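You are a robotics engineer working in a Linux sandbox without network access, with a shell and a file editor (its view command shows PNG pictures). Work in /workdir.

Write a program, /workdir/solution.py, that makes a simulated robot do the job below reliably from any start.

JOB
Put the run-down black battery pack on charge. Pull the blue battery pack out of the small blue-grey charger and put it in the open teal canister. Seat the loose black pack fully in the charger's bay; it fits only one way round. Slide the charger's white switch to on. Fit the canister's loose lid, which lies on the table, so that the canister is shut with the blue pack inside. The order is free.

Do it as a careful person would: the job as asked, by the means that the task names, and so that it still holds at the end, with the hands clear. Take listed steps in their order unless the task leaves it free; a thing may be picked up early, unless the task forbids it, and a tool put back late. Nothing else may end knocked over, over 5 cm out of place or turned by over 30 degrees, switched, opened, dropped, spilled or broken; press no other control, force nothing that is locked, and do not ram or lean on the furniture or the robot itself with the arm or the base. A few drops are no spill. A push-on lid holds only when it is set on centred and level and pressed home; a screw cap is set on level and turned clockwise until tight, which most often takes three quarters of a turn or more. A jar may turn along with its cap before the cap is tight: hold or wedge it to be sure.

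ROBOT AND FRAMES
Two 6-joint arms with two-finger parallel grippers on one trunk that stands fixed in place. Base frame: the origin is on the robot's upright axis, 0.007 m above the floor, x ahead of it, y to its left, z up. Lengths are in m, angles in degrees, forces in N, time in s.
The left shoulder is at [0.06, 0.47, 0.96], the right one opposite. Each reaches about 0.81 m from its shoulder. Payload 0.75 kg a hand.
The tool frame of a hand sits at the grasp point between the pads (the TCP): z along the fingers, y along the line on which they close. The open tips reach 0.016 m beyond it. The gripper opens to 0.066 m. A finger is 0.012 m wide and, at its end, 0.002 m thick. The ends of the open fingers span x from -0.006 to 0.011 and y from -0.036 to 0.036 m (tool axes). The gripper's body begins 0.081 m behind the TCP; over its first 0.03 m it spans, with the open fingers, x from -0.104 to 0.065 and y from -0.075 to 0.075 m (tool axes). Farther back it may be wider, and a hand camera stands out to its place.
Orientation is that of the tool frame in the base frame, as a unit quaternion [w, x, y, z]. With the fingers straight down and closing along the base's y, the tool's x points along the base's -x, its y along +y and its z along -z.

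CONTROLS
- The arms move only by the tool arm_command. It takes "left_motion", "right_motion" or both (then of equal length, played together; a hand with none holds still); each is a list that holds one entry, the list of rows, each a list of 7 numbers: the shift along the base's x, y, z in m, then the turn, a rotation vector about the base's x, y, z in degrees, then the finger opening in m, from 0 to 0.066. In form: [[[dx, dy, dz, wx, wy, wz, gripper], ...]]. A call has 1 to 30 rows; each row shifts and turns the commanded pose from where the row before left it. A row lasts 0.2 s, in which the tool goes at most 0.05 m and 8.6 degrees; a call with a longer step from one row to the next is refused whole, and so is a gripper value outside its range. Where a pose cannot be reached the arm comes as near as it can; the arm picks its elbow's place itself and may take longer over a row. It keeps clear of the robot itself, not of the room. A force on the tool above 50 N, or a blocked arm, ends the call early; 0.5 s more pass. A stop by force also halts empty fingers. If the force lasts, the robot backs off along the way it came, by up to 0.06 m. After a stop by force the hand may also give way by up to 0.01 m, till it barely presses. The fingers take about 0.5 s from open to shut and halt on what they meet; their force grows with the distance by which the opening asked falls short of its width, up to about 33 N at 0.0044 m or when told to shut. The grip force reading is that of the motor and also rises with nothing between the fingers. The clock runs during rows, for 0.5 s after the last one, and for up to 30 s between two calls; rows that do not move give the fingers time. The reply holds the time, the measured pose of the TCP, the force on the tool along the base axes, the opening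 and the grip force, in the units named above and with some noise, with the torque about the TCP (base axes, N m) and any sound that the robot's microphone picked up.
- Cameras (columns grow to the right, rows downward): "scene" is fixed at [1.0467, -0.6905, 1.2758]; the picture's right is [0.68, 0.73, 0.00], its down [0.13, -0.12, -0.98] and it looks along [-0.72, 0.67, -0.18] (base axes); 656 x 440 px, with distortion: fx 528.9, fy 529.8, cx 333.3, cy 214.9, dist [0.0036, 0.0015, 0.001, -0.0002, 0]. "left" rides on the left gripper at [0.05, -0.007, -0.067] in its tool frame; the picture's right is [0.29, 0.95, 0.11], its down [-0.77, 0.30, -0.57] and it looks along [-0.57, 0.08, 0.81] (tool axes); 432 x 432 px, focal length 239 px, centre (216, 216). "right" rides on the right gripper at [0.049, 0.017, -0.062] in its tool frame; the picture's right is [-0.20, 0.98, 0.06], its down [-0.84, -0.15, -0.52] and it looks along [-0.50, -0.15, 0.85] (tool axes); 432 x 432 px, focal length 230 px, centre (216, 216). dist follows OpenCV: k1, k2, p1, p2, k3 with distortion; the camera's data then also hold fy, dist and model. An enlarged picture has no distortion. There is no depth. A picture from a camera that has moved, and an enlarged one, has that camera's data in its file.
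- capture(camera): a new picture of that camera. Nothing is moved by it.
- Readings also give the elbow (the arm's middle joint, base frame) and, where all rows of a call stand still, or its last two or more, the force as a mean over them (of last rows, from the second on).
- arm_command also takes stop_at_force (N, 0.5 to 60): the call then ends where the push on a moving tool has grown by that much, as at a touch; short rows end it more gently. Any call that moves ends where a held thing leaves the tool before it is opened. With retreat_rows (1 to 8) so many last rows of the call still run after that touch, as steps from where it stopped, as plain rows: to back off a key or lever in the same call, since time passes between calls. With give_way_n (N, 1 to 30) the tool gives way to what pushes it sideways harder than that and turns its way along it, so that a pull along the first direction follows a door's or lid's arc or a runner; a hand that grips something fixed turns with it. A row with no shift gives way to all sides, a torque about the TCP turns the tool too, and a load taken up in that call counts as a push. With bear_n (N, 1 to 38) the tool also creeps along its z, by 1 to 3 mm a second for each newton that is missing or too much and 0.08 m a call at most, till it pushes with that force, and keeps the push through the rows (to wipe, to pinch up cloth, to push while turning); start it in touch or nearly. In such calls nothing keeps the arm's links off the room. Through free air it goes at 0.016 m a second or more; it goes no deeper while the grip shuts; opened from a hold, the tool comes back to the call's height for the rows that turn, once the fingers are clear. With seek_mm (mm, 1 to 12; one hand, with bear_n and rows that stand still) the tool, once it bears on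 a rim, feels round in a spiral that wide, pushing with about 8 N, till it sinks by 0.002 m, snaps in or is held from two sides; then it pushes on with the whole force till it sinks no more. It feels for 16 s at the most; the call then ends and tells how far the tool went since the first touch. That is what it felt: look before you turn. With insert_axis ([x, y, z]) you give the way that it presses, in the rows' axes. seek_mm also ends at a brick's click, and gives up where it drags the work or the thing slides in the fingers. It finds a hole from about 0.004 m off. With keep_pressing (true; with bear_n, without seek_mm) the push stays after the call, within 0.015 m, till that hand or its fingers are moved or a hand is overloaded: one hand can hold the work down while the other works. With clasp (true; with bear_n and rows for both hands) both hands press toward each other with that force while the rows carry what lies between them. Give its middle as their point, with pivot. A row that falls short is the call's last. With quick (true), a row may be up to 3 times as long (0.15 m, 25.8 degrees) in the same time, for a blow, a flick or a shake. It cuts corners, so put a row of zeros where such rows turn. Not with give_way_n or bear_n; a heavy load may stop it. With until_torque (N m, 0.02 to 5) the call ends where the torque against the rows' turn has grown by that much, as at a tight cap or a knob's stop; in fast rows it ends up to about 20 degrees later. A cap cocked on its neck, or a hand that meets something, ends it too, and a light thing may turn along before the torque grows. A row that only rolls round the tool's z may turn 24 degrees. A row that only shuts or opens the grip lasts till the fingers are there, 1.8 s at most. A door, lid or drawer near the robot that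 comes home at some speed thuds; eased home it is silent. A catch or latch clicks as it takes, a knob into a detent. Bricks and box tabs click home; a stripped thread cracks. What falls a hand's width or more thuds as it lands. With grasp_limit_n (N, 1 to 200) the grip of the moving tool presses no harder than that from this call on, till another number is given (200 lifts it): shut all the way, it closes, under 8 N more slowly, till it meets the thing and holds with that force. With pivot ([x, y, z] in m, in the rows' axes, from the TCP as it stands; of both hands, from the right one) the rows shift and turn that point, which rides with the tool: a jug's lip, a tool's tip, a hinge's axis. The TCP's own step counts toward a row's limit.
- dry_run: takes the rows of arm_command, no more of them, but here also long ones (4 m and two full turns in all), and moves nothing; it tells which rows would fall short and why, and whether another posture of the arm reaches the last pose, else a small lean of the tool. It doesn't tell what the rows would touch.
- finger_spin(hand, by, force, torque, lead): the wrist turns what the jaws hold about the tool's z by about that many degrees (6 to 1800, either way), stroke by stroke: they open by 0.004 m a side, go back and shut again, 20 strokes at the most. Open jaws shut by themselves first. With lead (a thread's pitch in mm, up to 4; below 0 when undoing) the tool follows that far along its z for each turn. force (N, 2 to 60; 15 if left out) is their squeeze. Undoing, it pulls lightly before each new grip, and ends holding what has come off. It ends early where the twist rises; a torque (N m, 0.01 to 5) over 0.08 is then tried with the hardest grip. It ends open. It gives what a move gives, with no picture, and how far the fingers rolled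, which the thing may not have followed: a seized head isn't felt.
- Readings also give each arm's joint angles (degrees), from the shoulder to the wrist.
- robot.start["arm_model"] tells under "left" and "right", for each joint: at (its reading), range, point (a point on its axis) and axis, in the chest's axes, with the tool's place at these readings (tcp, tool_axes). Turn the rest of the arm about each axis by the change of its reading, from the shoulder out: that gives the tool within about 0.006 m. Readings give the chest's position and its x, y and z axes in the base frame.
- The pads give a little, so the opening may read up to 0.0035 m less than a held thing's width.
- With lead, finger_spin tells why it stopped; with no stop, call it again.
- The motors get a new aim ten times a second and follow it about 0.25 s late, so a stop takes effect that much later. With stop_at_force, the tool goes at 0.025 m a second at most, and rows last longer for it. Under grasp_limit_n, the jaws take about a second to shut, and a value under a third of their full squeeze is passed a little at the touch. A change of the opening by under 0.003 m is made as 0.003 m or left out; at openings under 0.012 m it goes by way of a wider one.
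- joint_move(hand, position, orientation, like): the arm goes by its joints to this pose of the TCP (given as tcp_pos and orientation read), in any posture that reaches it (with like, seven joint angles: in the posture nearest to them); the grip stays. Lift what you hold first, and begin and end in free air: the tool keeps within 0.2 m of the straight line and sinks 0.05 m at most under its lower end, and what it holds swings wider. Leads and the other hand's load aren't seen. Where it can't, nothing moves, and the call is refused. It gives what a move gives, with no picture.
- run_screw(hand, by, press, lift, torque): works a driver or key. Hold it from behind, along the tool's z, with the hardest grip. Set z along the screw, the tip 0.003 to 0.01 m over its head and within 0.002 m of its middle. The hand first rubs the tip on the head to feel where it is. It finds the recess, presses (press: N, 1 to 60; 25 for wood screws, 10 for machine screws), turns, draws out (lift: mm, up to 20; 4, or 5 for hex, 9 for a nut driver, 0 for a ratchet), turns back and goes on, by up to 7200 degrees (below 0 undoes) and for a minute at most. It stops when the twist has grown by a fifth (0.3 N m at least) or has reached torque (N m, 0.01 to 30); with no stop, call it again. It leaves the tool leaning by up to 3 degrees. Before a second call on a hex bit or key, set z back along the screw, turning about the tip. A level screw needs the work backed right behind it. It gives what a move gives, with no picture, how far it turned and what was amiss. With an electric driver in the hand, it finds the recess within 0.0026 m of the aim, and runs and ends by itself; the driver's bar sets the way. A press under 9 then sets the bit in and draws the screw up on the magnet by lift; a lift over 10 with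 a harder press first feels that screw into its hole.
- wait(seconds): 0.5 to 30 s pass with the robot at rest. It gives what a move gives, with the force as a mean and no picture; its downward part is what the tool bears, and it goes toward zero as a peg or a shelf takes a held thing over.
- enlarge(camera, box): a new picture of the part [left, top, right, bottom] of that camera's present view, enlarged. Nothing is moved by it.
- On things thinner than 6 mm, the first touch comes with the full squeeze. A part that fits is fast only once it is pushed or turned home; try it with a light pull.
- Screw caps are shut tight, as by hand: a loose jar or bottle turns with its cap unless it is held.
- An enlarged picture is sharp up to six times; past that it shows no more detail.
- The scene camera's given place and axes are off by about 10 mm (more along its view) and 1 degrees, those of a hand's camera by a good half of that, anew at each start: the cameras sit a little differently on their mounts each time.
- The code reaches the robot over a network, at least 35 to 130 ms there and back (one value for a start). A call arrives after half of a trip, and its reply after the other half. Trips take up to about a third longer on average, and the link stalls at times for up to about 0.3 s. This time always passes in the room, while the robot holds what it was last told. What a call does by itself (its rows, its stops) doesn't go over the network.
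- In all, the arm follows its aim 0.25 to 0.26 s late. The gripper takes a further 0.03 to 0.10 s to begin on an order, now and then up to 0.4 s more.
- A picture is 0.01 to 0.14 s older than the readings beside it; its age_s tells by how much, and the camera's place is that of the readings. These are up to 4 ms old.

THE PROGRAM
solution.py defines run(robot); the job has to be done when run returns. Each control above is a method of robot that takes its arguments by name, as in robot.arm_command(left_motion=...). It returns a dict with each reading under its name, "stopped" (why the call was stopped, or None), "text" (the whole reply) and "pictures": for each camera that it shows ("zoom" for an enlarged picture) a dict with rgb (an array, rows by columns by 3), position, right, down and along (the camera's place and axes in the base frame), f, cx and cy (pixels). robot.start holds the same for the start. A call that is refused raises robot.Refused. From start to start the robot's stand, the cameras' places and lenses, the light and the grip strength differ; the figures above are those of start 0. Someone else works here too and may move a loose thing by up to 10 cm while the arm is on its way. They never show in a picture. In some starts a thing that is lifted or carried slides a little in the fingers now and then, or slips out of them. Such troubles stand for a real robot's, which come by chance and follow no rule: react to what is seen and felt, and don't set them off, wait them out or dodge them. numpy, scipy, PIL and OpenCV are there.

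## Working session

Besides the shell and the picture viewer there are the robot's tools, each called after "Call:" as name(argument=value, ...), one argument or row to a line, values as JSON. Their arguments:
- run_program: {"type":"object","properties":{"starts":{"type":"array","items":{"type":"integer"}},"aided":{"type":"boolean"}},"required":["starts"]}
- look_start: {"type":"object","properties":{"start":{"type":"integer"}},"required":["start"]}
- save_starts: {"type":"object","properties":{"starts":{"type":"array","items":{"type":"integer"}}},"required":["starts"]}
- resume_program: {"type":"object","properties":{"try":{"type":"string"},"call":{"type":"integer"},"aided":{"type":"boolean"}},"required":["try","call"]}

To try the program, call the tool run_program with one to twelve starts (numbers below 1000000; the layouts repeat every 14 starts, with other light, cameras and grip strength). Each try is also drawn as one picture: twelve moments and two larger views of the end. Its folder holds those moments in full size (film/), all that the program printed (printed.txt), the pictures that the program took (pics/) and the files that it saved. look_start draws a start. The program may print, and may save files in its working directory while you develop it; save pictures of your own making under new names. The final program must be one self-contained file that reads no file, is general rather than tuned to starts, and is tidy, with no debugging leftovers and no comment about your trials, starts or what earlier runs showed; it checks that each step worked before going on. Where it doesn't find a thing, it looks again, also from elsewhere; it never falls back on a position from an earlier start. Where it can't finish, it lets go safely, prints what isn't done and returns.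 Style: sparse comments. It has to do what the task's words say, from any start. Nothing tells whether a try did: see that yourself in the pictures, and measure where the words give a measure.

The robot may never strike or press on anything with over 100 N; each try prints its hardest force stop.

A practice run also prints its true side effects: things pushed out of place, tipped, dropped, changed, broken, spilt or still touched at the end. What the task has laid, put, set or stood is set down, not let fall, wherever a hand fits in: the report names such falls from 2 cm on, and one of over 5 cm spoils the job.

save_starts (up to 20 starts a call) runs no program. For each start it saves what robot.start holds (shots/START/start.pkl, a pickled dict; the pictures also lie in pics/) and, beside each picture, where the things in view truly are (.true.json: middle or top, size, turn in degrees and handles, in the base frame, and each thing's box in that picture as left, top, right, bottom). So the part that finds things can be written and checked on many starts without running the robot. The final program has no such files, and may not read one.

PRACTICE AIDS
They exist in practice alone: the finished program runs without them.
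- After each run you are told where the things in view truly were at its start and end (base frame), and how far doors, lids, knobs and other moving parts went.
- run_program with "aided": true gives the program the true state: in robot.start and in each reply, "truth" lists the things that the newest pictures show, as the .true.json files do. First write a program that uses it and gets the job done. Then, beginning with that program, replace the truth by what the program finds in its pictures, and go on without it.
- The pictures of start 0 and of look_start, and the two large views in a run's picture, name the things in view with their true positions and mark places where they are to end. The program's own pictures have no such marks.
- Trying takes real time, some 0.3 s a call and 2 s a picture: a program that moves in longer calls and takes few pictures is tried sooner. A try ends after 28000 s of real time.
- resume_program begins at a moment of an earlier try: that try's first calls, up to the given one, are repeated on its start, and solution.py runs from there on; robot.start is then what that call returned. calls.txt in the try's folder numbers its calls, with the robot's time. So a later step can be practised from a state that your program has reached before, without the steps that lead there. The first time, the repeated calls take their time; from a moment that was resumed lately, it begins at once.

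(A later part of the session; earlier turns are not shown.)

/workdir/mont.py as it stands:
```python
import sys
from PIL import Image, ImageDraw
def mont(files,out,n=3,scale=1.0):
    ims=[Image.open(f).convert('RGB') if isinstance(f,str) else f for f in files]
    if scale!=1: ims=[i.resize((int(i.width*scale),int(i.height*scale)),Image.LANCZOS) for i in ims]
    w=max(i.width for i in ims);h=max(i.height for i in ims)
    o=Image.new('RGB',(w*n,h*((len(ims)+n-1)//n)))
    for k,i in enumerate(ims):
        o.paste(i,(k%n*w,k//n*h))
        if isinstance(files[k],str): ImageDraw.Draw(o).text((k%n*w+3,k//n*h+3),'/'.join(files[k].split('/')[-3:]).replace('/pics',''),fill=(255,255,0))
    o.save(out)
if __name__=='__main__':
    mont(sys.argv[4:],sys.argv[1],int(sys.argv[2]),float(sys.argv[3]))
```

```bash
cd /workdir; cat > lst.py <<'E'
import json,pickle,sys,os,numpy as np
from scipy.spatial.transform import Rotation as Rot
def q2R(q): return Rot.from_quat([q[1],q[2],q[3],q[0]]).as_matrix()
np.set_printoptions(precision=3,suppress=True,linewidth=200)
for s in sorted(map(int,os.listdir('shots')),key=lambda s:(s%14,s)):
    d=pickle.load(open(f'shots/{s}/start.pkl','rb'))
    seen={}
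    for c in ['scene','left','right']:
        for t in json.load(open(f'shots/{s}/pics/000_{c}.true.json'))['things']:
            seen.setdefault(t['name'],t)
    b=seen.get('black battery pack',{});c=seen['battery charger']
    o=''
    for h in ['left','right']:
        p=d['pictures'][h];R=q2R(d[h+'_orientation'])
        o+=f" {R.T@(p['position']-d[h+'_tcp_pos'])} {R.T@p['along']} {p['f']} {'dist' in p}"
    print(s%14,s,c['centre'],c['yaw'],b.get('centre'),b.get('yaw'),b.get('size'),o)
E
python3 lst.py
```

```text
0 0 [0.597, 0.165, 0.912] -95.0 [0.389, 0.108, 0.908] -112.0 [0.046, 0.024, 0.03]  [ 0.048 -0.008 -0.068] [-0.572  0.079  0.816] 239.0 False [ 0.049  0.017 -0.063] [-0.501 -0.156  0.851] 230.3 False
0 14 [0.597, 0.165, 0.912] -95.0 [0.389, 0.108, 0.908] -112.0 [0.046, 0.024, 0.03]  [ 0.055 -0.01  -0.065] [-0.527  0.079  0.846] 272.8 False [ 0.047  0.017 -0.064] [-0.636 -0.171  0.752] 262.8 False
0 28 [0.597, 0.165, 0.912] -95.0 [0.389, 0.108, 0.908] -112.0 [0.046, 0.024, 0.03]  [ 0.044 -0.012 -0.065] [-0.653  0.125  0.747] 255.6 False [ 0.049  0.013 -0.064] [-0.551 -0.179  0.815] 265.6 False
1 1 [0.59, -0.219, 0.911] -96.0 [0.423, -0.259, 0.907] -95.0 [0.046, 0.024, 0.03]  [ 0.048 -0.009 -0.064] [-0.64   0.111  0.76 ] 237.1 False [ 0.047  0.009 -0.063] [-0.533 -0.203  0.821] 259.6 False
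1 15 [0.59, -0.219, 0.911] -96.0 [0.423, -0.259, 0.907] -95.0 [0.046, 0.024, 0.03]  [ 0.045 -0.013 -0.065] [-0.557  0.148  0.817] 236.9 False [ 0.046  0.01  -0.066] [-0.516 -0.17   0.839] 221.6 False
1 29 [0.59, -0.219, 0.911] -96.0 [0.423, -0.259, 0.907] -95.0 [0.046, 0.024, 0.03]  [ 0.043 -0.015 -0.062] [-0.576  0.174  0.799] 266.4 False [ 0.053  0.013 -0.064] [-0.632 -0.119  0.766] 240.3 False
2 2 [0.574, -0.164, 0.916] -90.0 [0.38, -0.26, 0.912] -107.0 [0.046, 0.024, 0.03]  [ 0.049 -0.019 -0.062] [-0.516  0.197  0.833] 235.5 False [ 0.052  0.01  -0.067] [-0.543 -0.157  0.825] 226.3 False
2 16 [0.574, -0.164, 0.916] -90.0 [0.38, -0.26, 0.912] -107.0 [0.046, 0.024, 0.03]  [ 0.051 -0.008 -0.064] [-0.575  0.182  0.798] 257.9 False [ 0.047  0.019 -0.065] [-0.623 -0.189  0.759] 245.6 False
2 100 [0.574, -0.164, 0.916] -90.0 [0.38, -0.26, 0.912] -107.0 [0.046, 0.024, 0.03]  [ 0.048 -0.008 -0.068] [-0.525  0.158  0.836] 227.7 False [ 0.051  0.011 -0.067] [-0.536 -0.188  0.823] 260.6 False
2 5000 [0.574, -0.164, 0.916] -90.0 [0.38, -0.26, 0.912] -107.0 [0.046, 0.024, 0.03]  [ 0.051 -0.02  -0.064] [-0.524  0.204  0.827] 250.4 False [ 0.045  0.018 -0.063] [-0.611 -0.114  0.783] 255.8 False
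3 3 [0.594, -0.115, 0.922] -86.0 [0.414, -0.192, 0.918] -80.0 [0.046, 0.024, 0.03]  [ 0.05  -0.016 -0.064] [-0.522  0.078  0.849] 235.0 False [ 0.055  0.009 -0.067] [-0.516 -0.101  0.851] 262.2 False
3 17 [0.594, -0.115, 0.922] -86.0 [0.414, -0.192, 0.918] -80.0 [0.046, 0.024, 0.03]  [ 0.044 -0.015 -0.062] [-0.578  0.219  0.786] 260.0 False [ 0.046  0.009 -0.064] [-0.553 -0.131  0.823] 245.5 False
3 101 [0.594, -0.115, 0.922] -86.0 [0.414, -0.192, 0.918] -80.0 [0.046, 0.024, 0.03]  [ 0.043 -0.01  -0.064] [-0.509  0.182  0.841] 242.1 False [ 0.053  0.01  -0.069] [-0.549 -0.121  0.827] 224.0 False
3 654321 [0.594, -0.115, 0.922] -86.0 [0.414, -0.192, 0.918] -80.0 [0.046, 0.024, 0.03]  [ 0.042 -0.019 -0.064] [-0.528  0.194  0.826] 258.3 False [ 0.048  0.01  -0.068] [-0.569 -0.205  0.797] 229.6 False
4 4 [0.611, -0.273, 0.918] -95.0 [0.44, -0.34, 0.914] -110.0 [0.046, 0.024, 0.03]  [ 0.043 -0.012 -0.064] [-0.602  0.111  0.791] 221.6 False [ 0.048  0.015 -0.067] [-0.543 -0.12   0.831] 223.4 False
4 18 [0.611, -0.273, 0.918] -95.0 [0.44, -0.34, 0.914] -110.0 [0.046, 0.024, 0.03]  [ 0.049 -0.015 -0.064] [-0.516  0.171  0.839] 231.9 False [ 0.044  0.017 -0.065] [-0.513 -0.171  0.841] 253.5 False
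4 102 [0.611, -0.273, 0.918] -95.0 [0.44, -0.34, 0.914] -110.0 [0.046, 0.024, 0.03]  [ 0.05  -0.014 -0.067] [-0.6    0.139  0.788] 257.6 False [ 0.05   0.019 -0.068] [-0.598 -0.116  0.793] 251.8 False
4 123456 [0.611, -0.273, 0.918] -95.0 [0.44, -0.34, 0.914] -110.0 [0.046, 0.024, 0.03]  [ 0.051 -0.02  -0.068] [-0.533  0.114  0.838] 237.3 False [ 0.048  0.017 -0.067] [-0.581 -0.224  0.782] 225.6 False
5 5 [0.611, 0.121, 0.916] -84.0 [0.438, 0.0, 0.912] -71.0 [0.046, 0.024, 0.03]  [ 0.051 -0.016 -0.064] [-0.522  0.108  0.846] 231.7 False [ 0.044  0.017 -0.065] [-0.573 -0.125  0.81 ] 238.2 False
5 19 [0.611, 0.121, 0.916] -84.0 [0.438, 0.0, 0.912] -71.0 [0.046, 0.024, 0.03]  [ 0.051 -0.01  -0.066] [-0.601  0.125  0.789] 225.0 False [ 0.047  0.012 -0.062] [-0.561 -0.213  0.8  ] 233.0 False
5 103 [0.611, 0.121, 0.916] -84.0 [0.438, 0.0, 0.912] -71.0 [0.046, 0.024, 0.03]  [ 0.052 -0.011 -0.068] [-0.601  0.112  0.792] 273.7 False [ 0.054  0.016 -0.067] [-0.553 -0.204  0.807] 263.2 False
6 6 [0.591, -0.26, 0.916] -92.0 [0.39, -0.337, 0.912] -87.0 [0.046, 0.024, 0.03]  [ 0.048 -0.014 -0.068] [-0.616  0.158  0.772] 226.4 False [ 0.045  0.01  -0.063] [-0.606 -0.114  0.787] 250.1 False
6 104 [0.591, -0.26, 0.916] -92.0 [0.39, -0.337, 0.912] -87.0 [0.046, 0.024, 0.03]  [ 0.046 -0.017 -0.065] [-0.61   0.113  0.784] 239.4 False [ 0.047  0.007 -0.066] [-0.614 -0.164  0.772] 249.3 False
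7 7 [0.563, 0.176, 0.925] -92.0 [0.365, 0.126, 0.921] -84.0 [0.046, 0.024, 0.03]  [ 0.045 -0.012 -0.064] [-0.631  0.119  0.767] 274.7 False [ 0.055  0.012 -0.066] [-0.573 -0.191  0.797] 275.2 False
7 105 [0.563, 0.176, 0.925] -92.0 [0.365, 0.126, 0.921] -84.0 [0.046, 0.024, 0.03]  [ 0.046 -0.017 -0.067] [-0.625  0.124  0.771] 267.8 False [ 0.047  0.009 -0.062] [-0.587 -0.178  0.79 ] 232.4 False
7 77777 [0.563, 0.176, 0.925] -92.0 [0.365, 0.126, 0.921] -84.0 [0.046, 0.024, 0.03]  [ 0.049 -0.01  -0.065] [-0.588  0.208  0.781] 236.0 False [ 0.048  0.018 -0.068] [-0.579 -0.164  0.798] 260.9 False
7 999999 [0.563, 0.176, 0.925] -92.0 [0.365, 0.126, 0.921] -84.0 [0.046, 0.024, 0.03]  [ 0.048 -0.012 -0.064] [-0.51   0.138  0.849] 274.1 False [ 0.051  0.008 -0.064] [-0.492 -0.197  0.848] 235.5 False
8 8 [0.587, 0.19, 0.922] -94.0 [0.391, 0.115, 0.918] -107.0 [0.046, 0.024, 0.03]  [ 0.045 -0.014 -0.063] [-0.555  0.099  0.826] 244.4 False [ 0.054  0.015 -0.065] [-0.514 -0.159  0.843] 238.2 False
8 106 [0.587, 0.19, 0.922] -94.0 [0.391, 0.115, 0.918] -107.0 [0.046, 0.024, 0.03]  [ 0.047 -0.019 -0.067] [-0.563  0.117  0.818] 250.9 False [ 0.047  0.01  -0.065] [-0.601 -0.126  0.789] 221.9 False
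9 9 [0.585, -0.214, 0.925] -95.0 [0.403, -0.258, 0.921] -81.0 [0.046, 0.024, 0.03]  [ 0.045 -0.02  -0.065] [-0.588  0.134  0.798] 220.9 False [ 0.053  0.009 -0.064] [-0.59  -0.181  0.787] 248.0 False
9 107 [0.585, -0.214, 0.925] -95.0 [0.403, -0.258, 0.921] -81.0 [0.046, 0.024, 0.03]  [ 0.054 -0.012 -0.066] [-0.583  0.129  0.802] 221.8 False [ 0.055  0.011 -0.068] [-0.503 -0.188  0.844] 238.2 False
10 10 [0.551, -0.164, 0.925] -91.0 [0.377, -0.254, 0.921] -74.0 [0.046, 0.024, 0.03]  [ 0.052 -0.012 -0.067] [-0.595  0.182  0.783] 236.8 False [ 0.046  0.013 -0.063] [-0.575 -0.201  0.793] 251.4 False
10 108 [0.551, -0.164, 0.925] -91.0 [0.377, -0.254, 0.921] -74.0 [0.046, 0.024, 0.03]  [ 0.049 -0.019 -0.065] [-0.609  0.142  0.78 ] 243.8 False [ 0.048  0.017 -0.064] [-0.528 -0.106  0.842] 233.2 False
11 11 [0.616, -0.27, 0.915] -97.0 [0.441, -0.31, 0.911] -96.0 [0.046, 0.024, 0.03]  [ 0.049 -0.017 -0.063] [-0.636  0.156  0.756] 233.9 False [ 0.049  0.015 -0.062] [-0.53  -0.158  0.833] 275.6 False
11 109 [0.616, -0.27, 0.915] -97.0 [0.441, -0.31, 0.911] -96.0 [0.046, 0.024, 0.03]  [ 0.049 -0.013 -0.065] [-0.641  0.105  0.76 ] 231.9 False [ 0.05   0.013 -0.068] [-0.645 -0.156  0.748] 230.4 False
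11 900001 [0.616, -0.27, 0.915] -97.0 [0.441, -0.31, 0.911] -96.0 [0.046, 0.024, 0.03]  [ 0.047 -0.015 -0.064] [-0.54   0.155  0.827] 254.9 False [ 0.056  0.011 -0.068] [-0.531 -0.193  0.825] 278.5 False
12 12 [0.557, -0.184, 0.929] -91.0 [0.383, -0.269, 0.925] -89.0 [0.046, 0.024, 0.03]  [ 0.048 -0.011 -0.068] [-0.56   0.219  0.799] 268.8 False [ 0.052  0.02  -0.065] [-0.647 -0.141  0.749] 258.0 False
12 110 [0.557, -0.184, 0.929] -91.0 [0.383, -0.269, 0.925] -89.0 [0.046, 0.024, 0.03]  [ 0.045 -0.014 -0.063] [-0.548  0.14   0.825] 250.5 False [ 0.051  0.011 -0.066] [-0.573 -0.164  0.803] 235.0 False
13 13 [0.612, -0.271, 0.912] -97.0 [0.407, -0.326, 0.908] -91.0 [0.046, 0.024, 0.03]  [ 0.049 -0.016 -0.064] [-0.596  0.132  0.792] 234.8 False [ 0.046  0.018 -0.065] [-0.554 -0.211  0.805] 225.1 False
13 111 [0.612, -0.272, 0.912] -97.0 [0.406, -0.326, 0.908] -91.0 [0.046, 0.024, 0.03]  [ 0.05  -0.014 -0.068] [-0.6    0.212  0.772] 232.5 False [ 0.052  0.016 -0.068] [-0.565 -0.118  0.817] 254.8 False
```

```bash
cd /workdir
cat > lib0.py <<'E'
import numpy as np, pickle
from scipy.spatial.transform import Rotation as Rot
np.set_printoptions(precision=4,suppress=True,linewidth=200)
def q2R(q): return Rot.from_quat([q[1],q[2],q[3],q[0]]).as_matrix()
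def Rz(a): return Rot.from_euler('z',a,degrees=True).as_matrix()
def Ry(a): return Rot.from_euler('y',a,degrees=True).as_matrix()
DOWN=np.diag([-1.,1,-1])
def ori(az,lean,roll=0): return Rz(az)@Ry(-lean)@Rz(roll)@DOWN
LOG=[]
class Arm:
    def __init__(s,robot,h):
        s.robot=robot;s.h=h;s.g=0.066;s.take(robot.start)
    def take(s,r):
        h=s.h;s.r=r
        s.p=np.array(r[h+'_tcp_pos']);s.R=q2R(r[h+'_orientation']);s.F=np.array(r[h+'_contact_force']);s.open=r[h+'_opening'];s.q=np.array(r[h+'_joint angles'])
    def send(s,rows,**k):
        r=s.robot.arm_command(**{s.h+'_motion':[[[float(x) for x in w] for w in rows]]},**k)
        s.take(r)
        extra=[l for l in r['text'].split('\n') if not l.startswith(('left_','right_','chest','t:')) and 'joints allow' not in l]
        print(f"t{r['t']} d",np.sum(rows,0)[:3],'p',s.p,'q',s.q[[0,1,3,4,5,6]],'F',s.F,'o',s.open,r[s.h+'_finger_force'],r['stopped'] or '',extra or '')
        return r
    def go(s,p=None,R=None,g=None,v=0.03,w=7,**k):
        if g is not None: s.g=g
        d=np.zeros(3) if p is None else np.array(p)-s.p
        rv=np.zeros(3) if R is None else Rot.from_matrix(R@s.R.T).as_rotvec(degrees=True)
        n=int(min(30,max(1,np.ceil(np.linalg.norm(d)/v),np.ceil(np.linalg.norm(rv)/w))))
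        return s.send([list(d/n)+list(rv/n)+[s.g]]*n,**k)
    def by(s,d,v=0.01,**k): return s.go(s.p+np.array(d),v=v,**k)
    def grip(s,g,**k):
        s.g=g; return s.send([[0,0,0,0,0,0,g]]*2,**k)
    def pic(s,tag,cam=None,box=None):
        cam=cam or s.h
        r=s.robot.capture(camera=cam) if box is None else s.robot.enlarge(camera=cam,box=[int(b) for b in box])
        p=dict(list(r['pictures'].values())[0]);p.update(tag=tag,cam=cam,tcp=s.p,R=s.R,q=s.q,truth=r.get('truth'),open=s.open)
        LOG.append(p);pickle.dump(LOG,open('log.pkl','wb'))
        return p
    def scene(s,tag,P,half=0.1):
        c=SC['c'];d=np.array(P)-c['position'];z=d@c['along']
        u=c['cx']+c['f']*(d@c['right'])/z;v=c['cy']+c['f']*(d@c['down'])/z;h=half*c['f']/z
        return s.pic(tag,'scene',[max(0,u-1.5*h),max(0,v-h),min(656,u+1.5*h),min(440,v+h)])
SC={}
def truth(r): return {t['name']:t for t in r['truth']}
def show(r,*names):
    T=truth(r)
    for n in names:
        if n in T: print('   TRUE',n,{k:v for k,v in T[n].items() if k in('centre','yaw','tilt','now','foot_top_z')})
E
cat > main.py <<'E'
def run(robot):
    SC['c']=robot.start['pictures']['scene']
    T=truth(robot.start)
    b=np.array(T['blue battery pack']['centre']);az=T['blue battery pack']['yaw']+90
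    a=Arm(robot,'left' if b[1]>0 else 'right')
    sg=1 if a.h=='right' else -1
    a.go([0.40,b[1],1.13],ori(az,10,90*sg))
    a.scene('hand',a.p+[0,0,0.09],0.13)
    a.go([0.45,b[1],1.10],ori(az,30,180))
    for i in range(3): a.by([0,0,0])
    for i in range(8): a.by([0,0.001,0])
    for i in range(8): a.by([0,-0.001,0])
    for i in range(8): a.by([0,0,0.001])
    a.pic('over')
    R=ori(az,32,180)
    g=b+[0,0,0.006]-R[:,2]*0.006
    a.go(g+[-0.04,0,0.09],R);a.pic('ch1')
    a.go(g+[0,0,0.04],R);a.go(g+[0,0,0.04],R);a.pic('ch2')
    a.go(g,R,v=0.01);a.go(g,R);a.pic('ch3');a.scene('s3',b+[-0.03,0,0.04])
    a.grip(0);a.pic('grip')
    show(a.r,'battery charger','blue battery pack')
    for i in range(6):
        a.by([0,0,0.005],v=0.002);show(a.r,'battery charger','blue battery pack')
    a.pic('up');a.scene('s4',b+[-0.0,0,0.01],0.05)
    a.by([-0.05,0,0.05]);show(a.r,'battery charger','blue battery pack')
    a.pic('up2');a.scene('s5',b+[-0.0,0,0.0],0.04)
E
cat lib0.py main.py > solution.py
```

```text
(no output)
```

Call:
run_program(
  starts=[1],
  aided=true,
)

```text
start 1: the program ran to its end; ended at 45 s after 53 calls; force stops 0; side effects: charger was pushed out of place; spare battery is still touched; picture: runs/004_start1/film.png
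truly, at the start (base frame, m): battery charger middle [0.59, -0.219, 0.911], turned -96.0 degrees; blue battery pack middle [0.61, -0.221, 0.941], turned -96.0 degrees; canister middle [0.468, -0.045, 0.96], turned -96.0 degrees; black battery pack middle [0.423, -0.259, 0.907], turned -95.0 degrees; charger bay top [0.61, -0.221, 0.926], turned -96.0 degrees; charger switch middle [0.56, -0.228, 0.929], slid to 0.0 (shut 0.0, open 0.014); wooden word sign middle [0.642, 0.509, 0.943], turned -109.0 degrees
truly, at the end (base frame, m): battery charger middle [0.543, -0.218, 0.967], turned -96.0 degrees; blue battery pack middle [0.564, -0.22, 0.996], turned -96.0 degrees; canister middle [0.468, -0.045, 0.96], turned -96.0 degrees; black battery pack middle [0.423, -0.259, 0.907], turned -95.0 degrees; charger bay top [0.563, -0.22, 0.981], turned -96.0 degrees; charger switch middle [0.514, -0.226, 0.986], slid to -0.0 (shut 0.0, open 0.014); lid middle [0.639, -0.028, 0.914], turned -87.0 degrees; battery charger cord middle [0.532, -0.43, 0.93]; bookend middle [0.834, -0.271, 0.97], turned -101.0 degrees; wooden word sign middle [0.642, 0.509, 0.943], turned -109.0 degrees
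truly, parts that move: charger switch slides from 0 (shut) to 14 (open) mm: 0 at the start, 0 to 0 on the way, -0 at the end; pig spring turns from -25 (shut) to 25 (open) degrees: -0 at the start, -0 to -0 on the way, -0 at the end; yellow pig body turns from -22 (shut) to 22 (open) degrees: 0 at the start, 0 to 0 on the way, 0 at the end
   -23.2   54.9 -134.1] F [-15.7 -10.5  -4.6] o 0.0455 26.9  
   TRUE battery charger {'centre': [0.589, -0.219, 0.911], 'yaw': -97.0, 'tilt': 0, 'foot_top_z': [0.892, 0.93]}
   TRUE blue battery pack {'centre': [0.609, -0.222, 0.941], 'yaw': -97.0, 'tilt': 0, 'foot_top_z': [0.926, 0.956]}
t37.3 d [0.    0.    0.005] p [ 0.604  -0.2229  0.9552] q [  30.6   33.6   66.4  -22.9   56.1 -134.6] F [-20.2 -11.8  -6.8] o 0.0455 26.8  
   TRUE battery charger {'centre': [0.587, -0.22, 0.913], 'yaw': -97.0, 'tilt': 1, 'foot_top_z': [0.893, 0.933]}
   TRUE blue battery pack {'centre': [0.607, -0.222, 0.942], 'yaw': -97.0, 'tilt': 1, 'foot_top_z': [0.927, 0.958]}
t38.5 d [0.    0.    0.005] p [ 0.6047 -0.2226  0.9593] q [  30.6   33.6   65.5  -22.6   57.  -135.2] F [-20.2 -11.4  -7.2] o 0.0455 27.0  
   TRUE battery charger {'centre': [0.587, -0.22, 0.917], 'yaw': -96.0, 'tilt': 1, 'foot_top_z': [0.897, 0.938]}
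   TRUE blue battery pack {'centre': [0.608, -0.222, 0.947], 'yaw': -96.0, 'tilt': 1, 'foot_top_z': [0.931, 0.962]}
t39.7 d [0.    0.    0.005] p [ 0.6046 -0.2226  0.9616] q [  30.6   33.6   65.   -22.3   57.7 -135.6] F [-17.3 -10.6  -8.8] o 0.0455 27.1  
   TRUE battery charger {'centre': [0.587, -0.22, 0.92], 'yaw': -96.0, 'tilt': 1, 'foot_top_z': [0.899, 0.94]}
   TRUE blue battery pack {'centre': [0.607, -0.222, 0.949], 'yaw': -96.0, 'tilt': 1, 'foot_top_z': [0.933, 0.964]}
t40.9 d [0.    0.    0.005] p [ 0.6045 -0.2229  0.9648] q [  30.6   33.6   64.3  -22.2   58.5 -135.9] F [-13.4  -7.8  -7.8] o 0.0455 26.9  
   TRUE battery charger {'centre': [0.587, -0.22, 0.923], 'yaw': -97.0, 'tilt': 1, 'foot_top_z': [0.902, 0.944]}
   TRUE blue battery pack {'centre': [0.607, -0.222, 0.952], 'yaw': -97.0, 'tilt': 1, 'foot_top_z': [0.936, 0.968]}
t42.0 d [0.    0.    0.005] p [ 0.6047 -0.2227  0.9696] q [  30.6   33.6   63.4  -22.    59.4 -136.2] F [-16.6 -10.   -8.3] o 0.0455 26.9  
   TRUE battery charger {'centre': [0.587, -0.22, 0.928], 'yaw': -97.0, 'tilt': 1, 'foot_top_z': [0.907, 0.948]}
   TRUE blue battery pack {'centre': [0.608, -0.222, 0.957], 'yaw': -97.0, 'tilt': 1, 'foot_top_z': [0.941, 0.972]}
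t44.4 d [-0.05  0.    0.05] p [ 0.561  -0.2199  1.0086] q [  33.5   25.3   69.5  -22.3   63.6 -134.9] F [18.5 12.  -2. ] o 0.0455 27.0  
   TRUE battery charger {'centre': [0.543, -0.218, 0.967], 'yaw': -96.0, 'tilt': 3, 'foot_top_z': [0.945, 0.989]}
   TRUE blue battery pack {'centre': [0.564, -0.219, 0.996], 'yaw': -96.0, 'tilt': 3, 'foot_top_z': [0.98, 1.012]}
```

```bash
cd /workdir/runs/004_start1; head -36 printed.txt | cut -c1-150; ls pics; cd ../..; python3 mont.py pics/a.png 3 1 $(ls runs/004_start1/pics/*right.png | tail -n +2 | tail -n 6);  python3 mont.py pics/b.png 2 1 runs/004_start1/pics/*zoom.png
```

```text
t3.2 d [ 0.1385  0.0185 -0.0843] p [ 0.3975 -0.2214  1.1319] q [ 39.4   9.5  64.5  -6.4  99.6 -46.1] F [-2.7 -2.6  2.6] o 0.0661 0.0  
t6.6 d [ 0.0525  0.0004 -0.0319] p [ 0.4533 -0.2177  1.0847] q [  41.5    8.2   79.3  -21.7   74.8 -130.2] F [12.9 12.3  6.2] o 0.0661 0.1  
t7.4 d [0. 0. 0.] p [ 0.4539 -0.2189  1.0845] q [  41.2    8.2   79.3  -21.6   74.8 -130.7] F [12.1 11.8  4.5] o 0.0661 0.1  
t8.2 d [0. 0. 0.] p [ 0.4539 -0.2189  1.0845] q [  41.2    8.2   79.3  -21.6   74.8 -130.7] F [11.  12.1  5. ] o 0.0661 0.1  
t8.9 d [0. 0. 0.] p [ 0.4539 -0.2189  1.0845] q [  41.2    8.2   79.3  -21.6   74.8 -130.7] F [10.8 11.6  5.6] o 0.0661 0.1  
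t9.7 d [0.    0.001 0.   ] p [ 0.4539 -0.2189  1.0845] q [  41.2    8.2   79.3  -21.6   74.8 -130.7] F [9.  9.3 2.9] o 0.0661 0.1  
t10.5 d [0.    0.001 0.   ] p [ 0.4537 -0.2187  1.0845] q [  41.3    8.2   79.3  -21.6   74.8 -130.7] F [8.7 6.5 0.2] o 0.0661 0.1  
t11.3 d [0.    0.001 0.   ] p [ 0.4537 -0.2187  1.0845] q [  41.3    8.2   79.3  -21.6   74.8 -130.7] F [7.4 5.9 0.1] o 0.0661 0.0  
t12.0 d [0.    0.001 0.   ] p [ 0.4532 -0.218   1.0844] q [  41.4    8.2   79.3  -21.6   74.8 -130.6] F [ 2.7  1.3 -4.1] o 0.0661 0.0  
t12.8 d [0.    0.001 0.   ] p [ 0.4527 -0.2172  1.0845] q [  41.5    8.2   79.3  -21.6   74.8 -130.6] F [ 0.5 -0.5 -5.4] o 0.0661 0.1  
t13.6 d [0.    0.001 0.   ] p [ 0.453  -0.2166  1.0857] q [  41.5    8.2   79.1  -21.6   74.8 -130.5] F [-3.5 -4.3 -8.2] o 0.0661 0.0  
t14.3 d [0.    0.001 0.   ] p [ 0.4527 -0.2162  1.0858] q [  41.6    8.2   79.1  -21.6   74.8 -130.4] F [-2.7 -3.4 -6.7] o 0.0661 0.0  
t15.1 d [0.    0.001 0.   ] p [ 0.4515 -0.2147  1.0857] q [  41.8    8.2   79.1  -21.6   74.8 -130.2] F [-3.1 -3.3 -7.5] o 0.0661 0.0  
t15.9 d [ 0.    -0.001  0.   ] p [ 0.4515 -0.2147  1.0864] q [  41.8    8.2   79.   -21.6   75.  -130.2] F [-3.9 -4.  -8.7] o 0.0661 0.1  
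t16.7 d [ 0.    -0.001  0.   ] p [ 0.4515 -0.2147  1.0864] q [  41.8    8.2   79.   -21.6   75.  -130.2] F [ 2.7  0.8 -2.6] o 0.0661 0.0  
t17.4 d [ 0.    -0.001  0.   ] p [ 0.4518 -0.2154  1.0865] q [  41.8    8.2   79.   -21.6   75.  -130.3] F [4.8 4.8 0.1] o 0.0661 0.1  
t18.2 d [ 0.    -0.001  0.   ] p [ 0.4519 -0.2155  1.0865] q [  41.7    8.2   79.   -21.6   75.  -130.3] F [11.6 11.3  6.4] o 0.0661 0.0  
t19.0 d [ 0.    -0.001  0.   ] p [ 0.4523 -0.2163  1.0864] q [  41.6    8.2   79.   -21.6   75.  -130.4] F [11.  10.   5.1] o 0.0661 0.1  
t19.8 d [ 0.    -0.001  0.   ] p [ 0.4526 -0.2167  1.0859] q [  41.5    8.2   79.1  -21.6   74.9 -130.4] F [12.5 13.1  5.8] o 0.0661 0.0  
t20.5 d [ 0.    -0.001  0.   ] p [ 0.4534 -0.2183  1.0849] q [  41.3    8.2   79.3  -21.6   74.7 -130.6] F [13.9 13.3  6.8] o 0.0661 0.1  
t21.3 d [ 0.    -0.001  0.   ] p [ 0.4534 -0.2197  1.0855] q [  41.2    8.    79.5  -21.5   74.7 -130.7] F [13.8 14.5  6.9] o 0.0661 0.1  
t22.1 d [0.    0.    0.001] p [ 0.4534 -0.2198  1.0857] q [  41.2    8.    79.5  -21.5   74.7 -130.7] F [11.4 11.2  4.3] o 0.0661 0.1  
t22.9 d [0.    0.    0.001] p [ 0.4533 -0.2198  1.0857] q [  41.2    8.    79.5  -21.5   74.7 -130.8] F [ 7.7  8.  -1.6] o 0.0661 0.0  
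t23.6 d [0.    0.    0.001] p [ 0.4533 -0.2198  1.0857] q [  41.2    8.    79.5  -21.5   74.7 -130.8] F [ 7.8  7.4 -0.9] o 0.0661 0.1  
t24.4 d [0.    0.    0.001] p [ 0.4526 -0.2207  1.0853] q [  41.2    8.    79.4  -21.5   75.1 -130.9] F [ 0.7 -0.6 -9. ] o 0.0661 0.0  
t25.2 d [0.    0.    0.001] p [ 0.4528 -0.2207  1.0867] q [  41.2    8.    79.2  -21.5   75.3 -130.9] F [-0.7 -1.3 -9. ] o 0.0661 0.0  
t25.9 d [0.    0.    0.001] p [ 0.4527 -0.2203  1.0885] q [  41.2    8.    78.9  -21.5   75.5 -131.1] F [-0.6 -0.5 -9. ] o 0.0661 0.0  
t26.7 d [0.    0.    0.001] p [ 0.4528 -0.2201  1.0894] q [  41.2    8.    78.7  -21.5   75.7 -131.1] F [-0.8 -1.3 -9.3] o 0.0661 0.1  
t27.5 d [0.    0.    0.001] p [ 0.4527 -0.2208  1.0904] q [  41.2    8.    78.5  -21.4   75.8 -131.2] F [-0.9 -1.1 -8.6] o 0.0661 0.1  
t29.1 d [ 0.1141  0.0001 -0.0483] p [ 0.5605 -0.2237  1.0514] q [  33.    22.2   67.1  -21.3   65.2 -136.3] F [-15.6  -8.9  -5.9] o 0.0661 0.1  
t30.4 d [ 0.0463  0.003  -0.0593] p [ 0.6083 -0.22    0.9925] q [  30.5   33.4   59.6  -20.8   62.  -137.8] F [-18.8  -9.8  -4. ] o 0.0661 0.2  
t31.2 d [-0.0015 -0.0007 -0.0004] p [ 0.6097 -0.2197  0.9925] q [  30.5   33.5   59.4  -20.8   61.8 -137.8] F [-3.2 -0.6  2.6] o 0.0661 0.1  
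t32.8 d [-0.0029 -0.001  -0.0404] p [ 0.6056 -0.2212  0.9536] q [  30.5   33.5   67.   -22.5   54.6 -134.4] F [4.8 4.  6. ] o 0.0661 0.1  
t33.6 d [ 0.0012  0.0005 -0.0015] p [ 0.6061 -0.2217  0.9535] q [  30.6   33.5   67.1  -23.2   54.5 -134.1] F [-7.3 -5.2  1.1] o 0.0661 0.2  
t34.9 d [0 0 0] p [ 0.6062 -0.2218  0.9535] q [  30.6   33.6   67.1  -23.3   54.5 -134.1] F [-4.4 -2.6  3. ] o 0.0455 27.0  
   TRUE battery charger {'centre': [0.59, -0.219, 0.911], 'yaw': -96.0, 'tilt': 0, 'foot_top_z': [0.892, 0.93]}
000_left.json
000_left.png
000_right.json
000_right.png
000_scene.json
000_scene.png
002_zoom.json
002_zoom.png
035_right.json
035_right.png
038_right.json
038_right.png
041_right.json
041_right.png
044_right.json
044_right.png
045_zoom.json
045_zoom.png
048_right.json
048_right.png
056_right.json
056_right.png
057_zoom.json
057_zoom.png
059_right.json
059_right.png
060_zoom.json
060_zoom.png
```

View /workdir/pics/a.png

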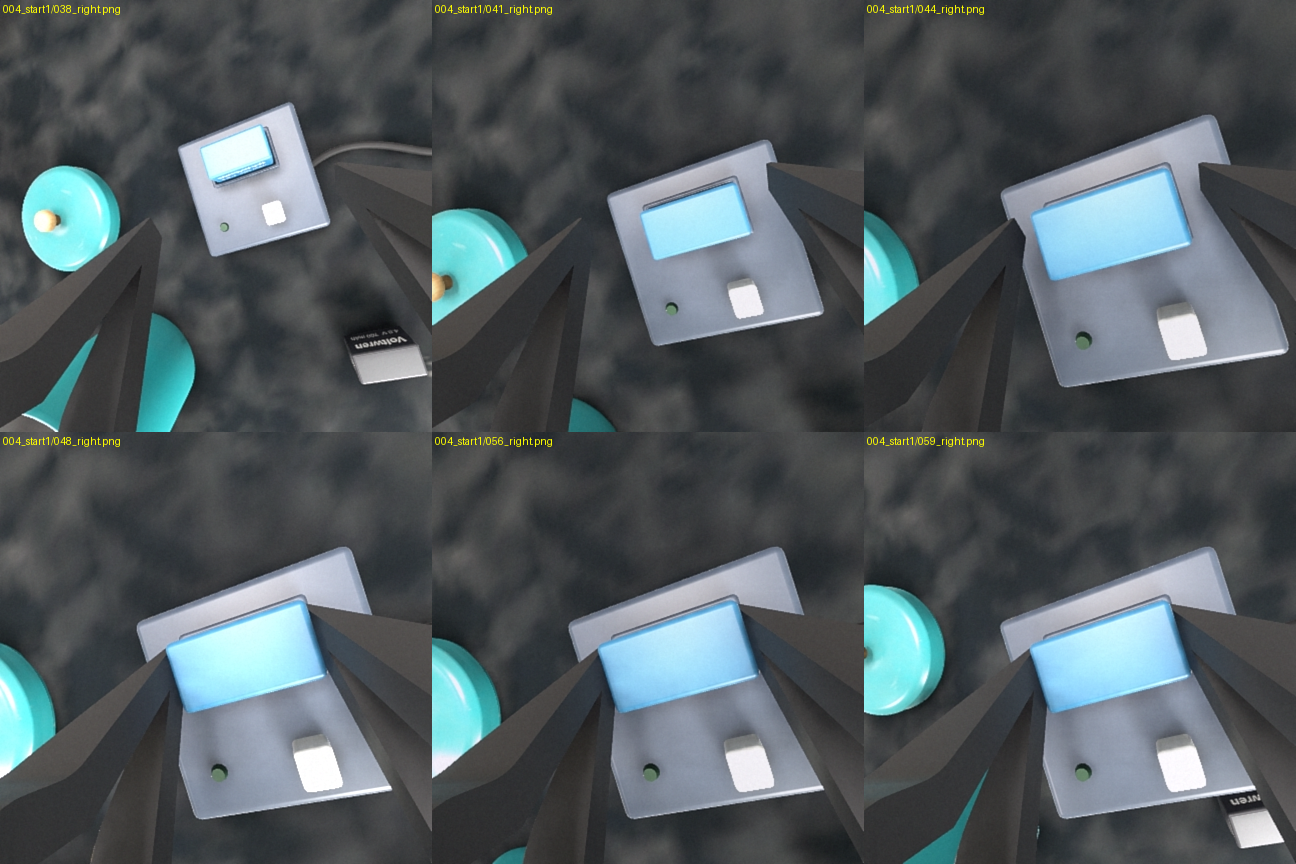

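View /workdir/pics/b.png

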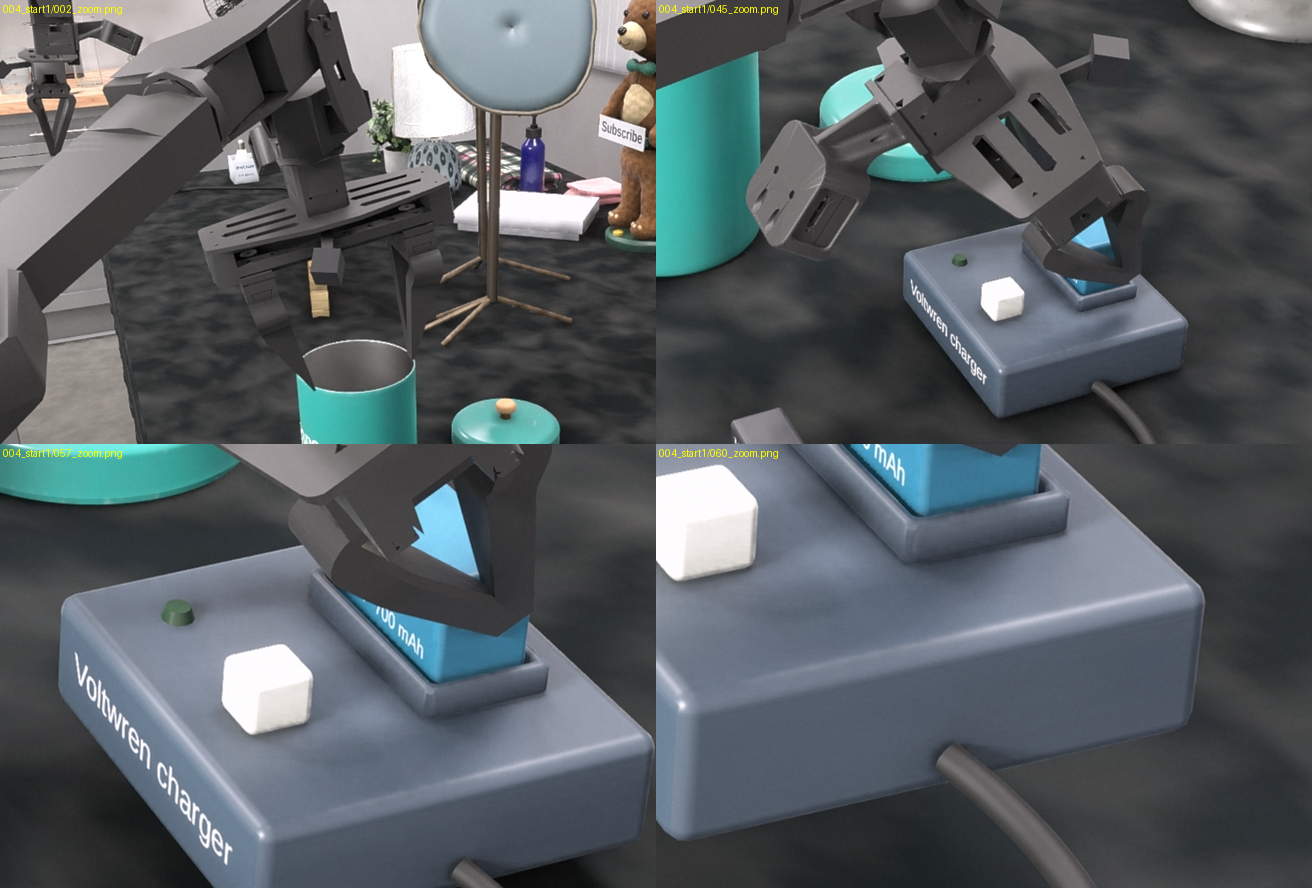

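```bash
cd /workdir
sed -n 38,46p runs/004_start1/calls.txt
cat > main.py <<'E'
def run(robot):
    SC['c']={'position':np.array([0.2002,-0.6992,1.3667]),'right':np.array([0.9049,-0.4257,0.]),'down':np.array([-0.1792,-0.3809,-0.9071]),'along':np.array([0.3861,0.8208,-0.4209]),'f':551.3,'cx':328,'cy':220}
    T=truth(robot.start)
    b=np.array(T['blue battery pack']['centre']);az=T['blue battery pack']['yaw']+90
    a=Arm(robot,'right');a.g=0
    def sh(): show(a.r,'battery charger','blue battery pack')
    ex,ey=Rz(az)[:,0],Rz(az)[:,1]
    a.by([0,0,-0.004],v=0.002);sh()
    a.by([0,0,-0.004],v=0.002);sh()
    for i in range(5):
        piv=b+[0,0,-0.015]-ey*0.023-a.p
        a.send([[0,0,0]+list(ex*1.5)+[0]]*2,pivot=list(map(float,piv)));sh();print(a.r['right_torque'])
    a.scene('s',b,0.06)
    for i in range(5):
        piv=b+[0,0,-0.015]-ey*0.023-a.p
        a.send([[0,0,0]+list(-ex*1.5)+[0]]*2,pivot=list(map(float,piv)))
    sh()
    for i in range(6):
        piv=b+[0,0,-0.015]-ex*0.012-a.p
        a.send([[0,0,0]+list(-ey*1.5)+[0]]*2,pivot=list(map(float,piv)));sh();print(a.r['right_torque'])
    a.scene('s',b,0.06)
    a.by([0,0,0.025],v=0.003);sh()
    a.scene('s',b,0.06)
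E
cat lib0.py main.py > solution.py
```

```text
38 33.6 s arm_command
39 33.6 s capture
40 33.7 s enlarge
41 34.9 s arm_command
42 35.0 s capture
43 36.2 s arm_command
44 37.3 s arm_command
45 38.5 s arm_command
46 39.7 s arm_command
```

Call:
resume_program(
  try="004_start1",
  call=42,
  aided=true,
)

```text
start 1: the program ran to its end; ended at 56 s after 22 calls; force stops 0; side effects: spare battery is still touched; picture: runs/005_start1/film.png
truly, at the start (base frame, m): battery charger middle [0.59, -0.219, 0.911], turned -96.0 degrees; blue battery pack middle [0.61, -0.221, 0.941], turned -96.0 degrees; canister middle [0.468, -0.045, 0.96], turned -96.0 degrees; black battery pack middle [0.423, -0.259, 0.907], turned -95.0 degrees; charger bay top [0.61, -0.221, 0.926], turned -96.0 degrees; charger switch middle [0.56, -0.228, 0.929], slid to 0.0 (shut 0.0, open 0.014); wooden word sign middle [0.642, 0.509, 0.943], turned -109.0 degrees
truly, at the end (base frame, m): battery charger middle [0.581, -0.218, 0.912], turned -96.0 degrees; blue battery pack middle [0.601, -0.22, 0.941], turned -96.0 degrees; canister middle [0.468, -0.045, 0.96], turned -96.0 degrees; black battery pack middle [0.423, -0.259, 0.907], turned -95.0 degrees; charger bay top [0.601, -0.22, 0.927], turned -96.0 degrees; charger switch middle [0.552, -0.227, 0.931], slid to 0.0 (shut 0.0, open 0.014); lid middle [0.639, -0.028, 0.914], turned -87.0 degrees; battery charger cord middle [0.55, -0.431, 0.904]; bookend middle [0.834, -0.271, 0.97], turned -101.0 degrees; wooden word sign middle [0.642, 0.509, 0.943], turned -109.0 degrees; yellow flying pig middle [0.959, -0.001, 0.93], turned -136.0 degrees; pig spring middle [0.959, -0.002, 1.006],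 turned to -0.0 degrees (shut -25.0, open 25.0); yellow pig body middle [0.958, -0.003, 1.085], turned to 0.0 degrees (shut -22.0, open 22.0)
truly, parts that move: charger switch slides from 0 (shut) to 14 (open) mm: 0 at the start, 0 to 0 on the way, 0 at the end; pig spring turns from -25 (shut) to 25 (open) degrees: -0 at the start, -0 to -0 on the way, -0 at the end; yellow pig body turns from -22 (shut) to 22 (open) degrees: 0 at the start, 0 to 0 on the way, 0 at the end
9  
   TRUE battery charger {'centre': [0.59, -0.218, 0.911], 'yaw': -98.0, 'tilt': 0, 'foot_top_z': [0.892, 0.93]}
   TRUE blue battery pack {'centre': [0.61, -0.22, 0.941], 'yaw': -98.0, 'tilt': 0, 'foot_top_z': [0.926, 0.956]}
[-0.64, 0.71, -0.84]
t49.2 d [0. 0. 0.] p [ 0.6066 -0.2211  0.9508] q [  31.8   31.5   73.5  -31.3   47.2 -126.2] F [11.8  8.3 11.9] o 0.0455 26.6  
   TRUE battery charger {'centre': [0.59, -0.218, 0.911], 'yaw': -97.0, 'tilt': 0, 'foot_top_z': [0.892, 0.93]}
   TRUE blue battery pack {'centre': [0.61, -0.22, 0.941], 'yaw': -97.0, 'tilt': 0, 'foot_top_z': [0.926, 0.956]}
[-0.6, 0.66, -0.73]
t50.1 d [0. 0. 0.] p [ 0.6059 -0.2206  0.9501] q [  32.4   30.5   76.9  -36.6   43.8 -121.5] F [15.8 10.9 10.6] o 0.0455 27.2  
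   TRUE battery charger {'centre': [0.589, -0.217, 0.911], 'yaw': -97.0, 'tilt': 0, 'foot_top_z': [0.892, 0.93]}
   TRUE blue battery pack {'centre': [0.609, -0.22, 0.941], 'yaw': -97.0, 'tilt': 0, 'foot_top_z': [0.926, 0.956]}
[-0.51, 0.67, -0.5]
t51.1 d [0. 0. 0.] p [ 0.6052 -0.2202  0.9499] q [  33.1   29.8   79.4  -42.    41.4 -116.6] F [17.2 10.8  8.2] o 0.0454 26.9  
   TRUE battery charger {'centre': [0.589, -0.217, 0.911], 'yaw': -96.0, 'tilt': 0, 'foot_top_z': [0.892, 0.93]}
   TRUE blue battery pack {'centre': [0.609, -0.219, 0.941], 'yaw': -96.0, 'tilt': 0, 'foot_top_z': [0.926, 0.956]}
[-0.4, 0.56, -0.5]
t52.1 d [0. 0. 0.] p [ 0.604  -0.219   0.9495] q [  33.8   29.1   82.3  -48.6   38.9 -110.8] F [16.9 11.7  7.1] o 0.0454 26.7  
   TRUE battery charger {'centre': [0.588, -0.216, 0.911], 'yaw': -95.0, 'tilt': 0, 'foot_top_z': [0.892, 0.93]}
   TRUE blue battery pack {'centre': [0.608, -0.218, 0.941], 'yaw': -95.0, 'tilt': 0, 'foot_top_z': [0.926, 0.956]}
[-0.47, 0.49, -0.45]
t53.1 d [0. 0. 0.] p [ 0.6029 -0.2186  0.9492] q [  34.4   28.6   84.9  -55.6   37.1 -104.1] F [19.5 12.4  5.6] o 0.0454 27.3  
   TRUE battery charger {'centre': [0.587, -0.216, 0.911], 'yaw': -94.0, 'tilt': 0, 'foot_top_z': [0.892, 0.931]}
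   TRUE blue battery pack {'centre': [0.607, -0.218, 0.941], 'yaw': -94.0, 'tilt': 0, 'foot_top_z': [0.926, 0.956]}
[-0.35, 0.44, -0.15]
t55.5 d [0.    0.    0.025] p [ 0.5973 -0.2208  0.9496] q [  34.5   28.2   84.2  -51.4   39.4 -107.4] F [ 1.  -0.1 -9.5] o 0.0454 25.6  
   TRUE battery charger {'centre': [0.581, -0.218, 0.912], 'yaw': -96.0, 'tilt': 1, 'foot_top_z': [0.892, 0.932]}
   TRUE blue battery pack {'centre': [0.601, -0.22, 0.941], 'yaw': -96.0, 'tilt': 1, 'foot_top_z': [0.926, 0.956]}
```

```bash
cd /workdir; head -26 runs/005_start1/printed.txt | cut -c1-150 | sed 's/TRUE battery charger/C/; s/TRUE blue battery pack/B/; s/.foot_top_z.*//'; python3 mont.py pics/b.png 3 0.8 $(ls runs/005_start1/pics/*zoom.png | tail -3)
```

```text
t36.2 d [ 0.     0.    -0.004] p [ 0.6064 -0.2221  0.9532] q [  30.6   33.6   67.2  -23.4   54.4 -134. ] F [3.8 3.2 9.7] o 0.0455 26.9  
   C {'centre': [0.59, -0.219, 0.911], 'yaw': -96.0, 'tilt': 0, 
   B {'centre': [0.61, -0.221, 0.941], 'yaw': -96.0, 'tilt': 0, 
t37.3 d [ 0.     0.    -0.004] p [ 0.6067 -0.222   0.953 ] q [  30.6   33.6   67.3  -23.7   54.2 -133.8] F [ 5.9  4.9 14.7] o 0.0455 27.5  
   C {'centre': [0.59, -0.219, 0.911], 'yaw': -96.0, 'tilt': 0, 
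   B {'centre': [0.61, -0.221, 0.941], 'yaw': -96.0, 'tilt': 0, 
t38.3 d [0. 0. 0.] p [ 0.6068 -0.2237  0.9537] q [  29.9   32.3   69.3  -22.    51.6 -134.5] F [ 5.7  6.1 14.9] o 0.0455 26.5  
   C {'centre': [0.59, -0.22, 0.912], 'yaw': -96.0, 'tilt': 2, 
   B {'centre': [0.61, -0.223, 0.942], 'yaw': -96.0, 'tilt': 2, 
[-1.29, 0.7, -0.6]
t39.3 d [0. 0. 0.] p [ 0.6069 -0.2264  0.9559] q [  28.8   30.8   71.8  -19.7   48.3 -135.1] F [ 4.4  5.8 16. ] o 0.0455 26.7  
   C {'centre': [0.59, -0.22, 0.915], 'yaw': -96.0, 'tilt': 4, 
   B {'centre': [0.61, -0.225, 0.944], 'yaw': -96.0, 'tilt': 4, 
[-1.34, 0.74, -0.53]
t40.2 d [0. 0. 0.] p [ 0.6074 -0.229   0.9576] q [  27.7   29.8   73.2  -16.5   46.1 -136.4] F [ 2.7  4.4 16. ] o 0.0455 26.5  
   C {'centre': [0.591, -0.221, 0.917], 'yaw': -97.0, 'tilt': 7, 
   B {'centre': [0.61, -0.227, 0.946], 'yaw': -97.0, 'tilt': 7, 
[-1.41, 0.54, -0.6]
t41.3 d [0. 0. 0.] p [ 0.6077 -0.2319  0.959 ] q [  26.6   28.5   75.5  -13.8   43.  -137.5] F [ 1.7  3.5 16.1] o 0.0455 27.1  
   C {'centre': [0.591, -0.222, 0.919], 'yaw': -97.0, 'tilt': 9, 
   B {'centre': [0.611, -0.229, 0.948], 'yaw': -97.0, 'tilt': 10, 
[-1.43, 0.57, -0.57]
t42.3 d [0. 0. 0.] p [ 0.6077 -0.2344  0.9605] q [  25.5   27.3   77.7  -10.6   39.8 -139.1] F [ 2.4  1.8 17. ] o 0.0457 26.8  
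   C {'centre': [0.592, -0.223, 0.921], 'yaw': -97.0, 'tilt': 12, 
   B {'centre': [0.611, -0.231, 0.95], 'yaw': -97.0, 'tilt': 12, 
[-1.46, 0.79, -0.48]
```

View /workdir/pics/b.png

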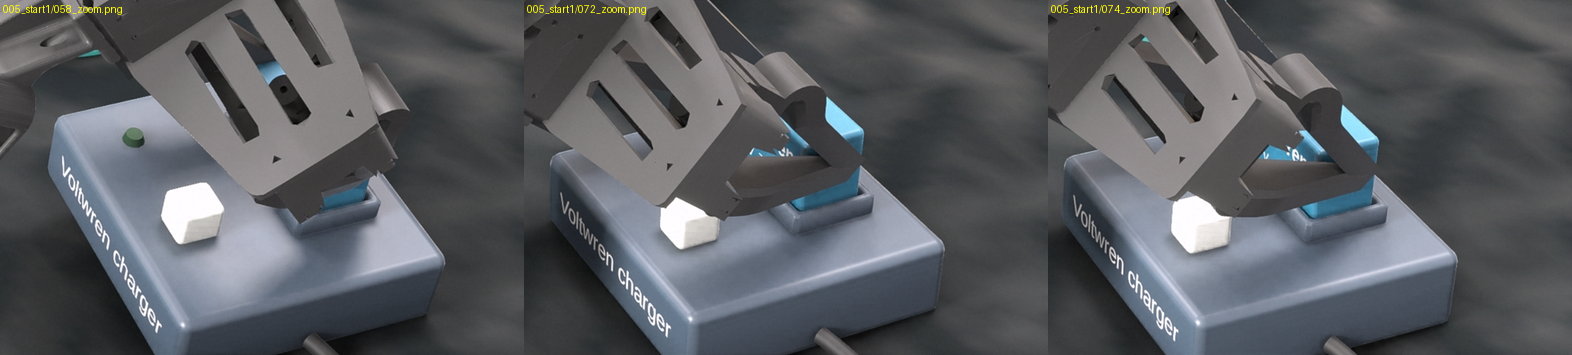

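```bash
cd /workdir
cat > main.py <<'E'
def run(robot):
    c=SC['c']=robot.start['pictures']['scene']
    a=Arm(robot,'right')
    P=np.array([0.36,-0.33,1.15])
    d=P+[0,0,0.03]-c['position'];d/=np.linalg.norm(d)
    z=np.array([0,0,-1.]);z-=d*(z@d);z/=np.linalg.norm(z)
    for y in (d,np.cross(z,d)):
        R=np.c_[np.cross(y,z),y,z]
        a.go(P,R,g=0.046);a.go(P,R)
        a.scene('h',a.p-z*0.07,0.11)
        a.scene('h',a.p-z*0.02,0.05)
    a.grip(0);a.scene('h',a.p-z*0.02,0.05)
    a.pic('shut')
E
cat lib0.py main.py > solution.py
```

```text
(no output)
```

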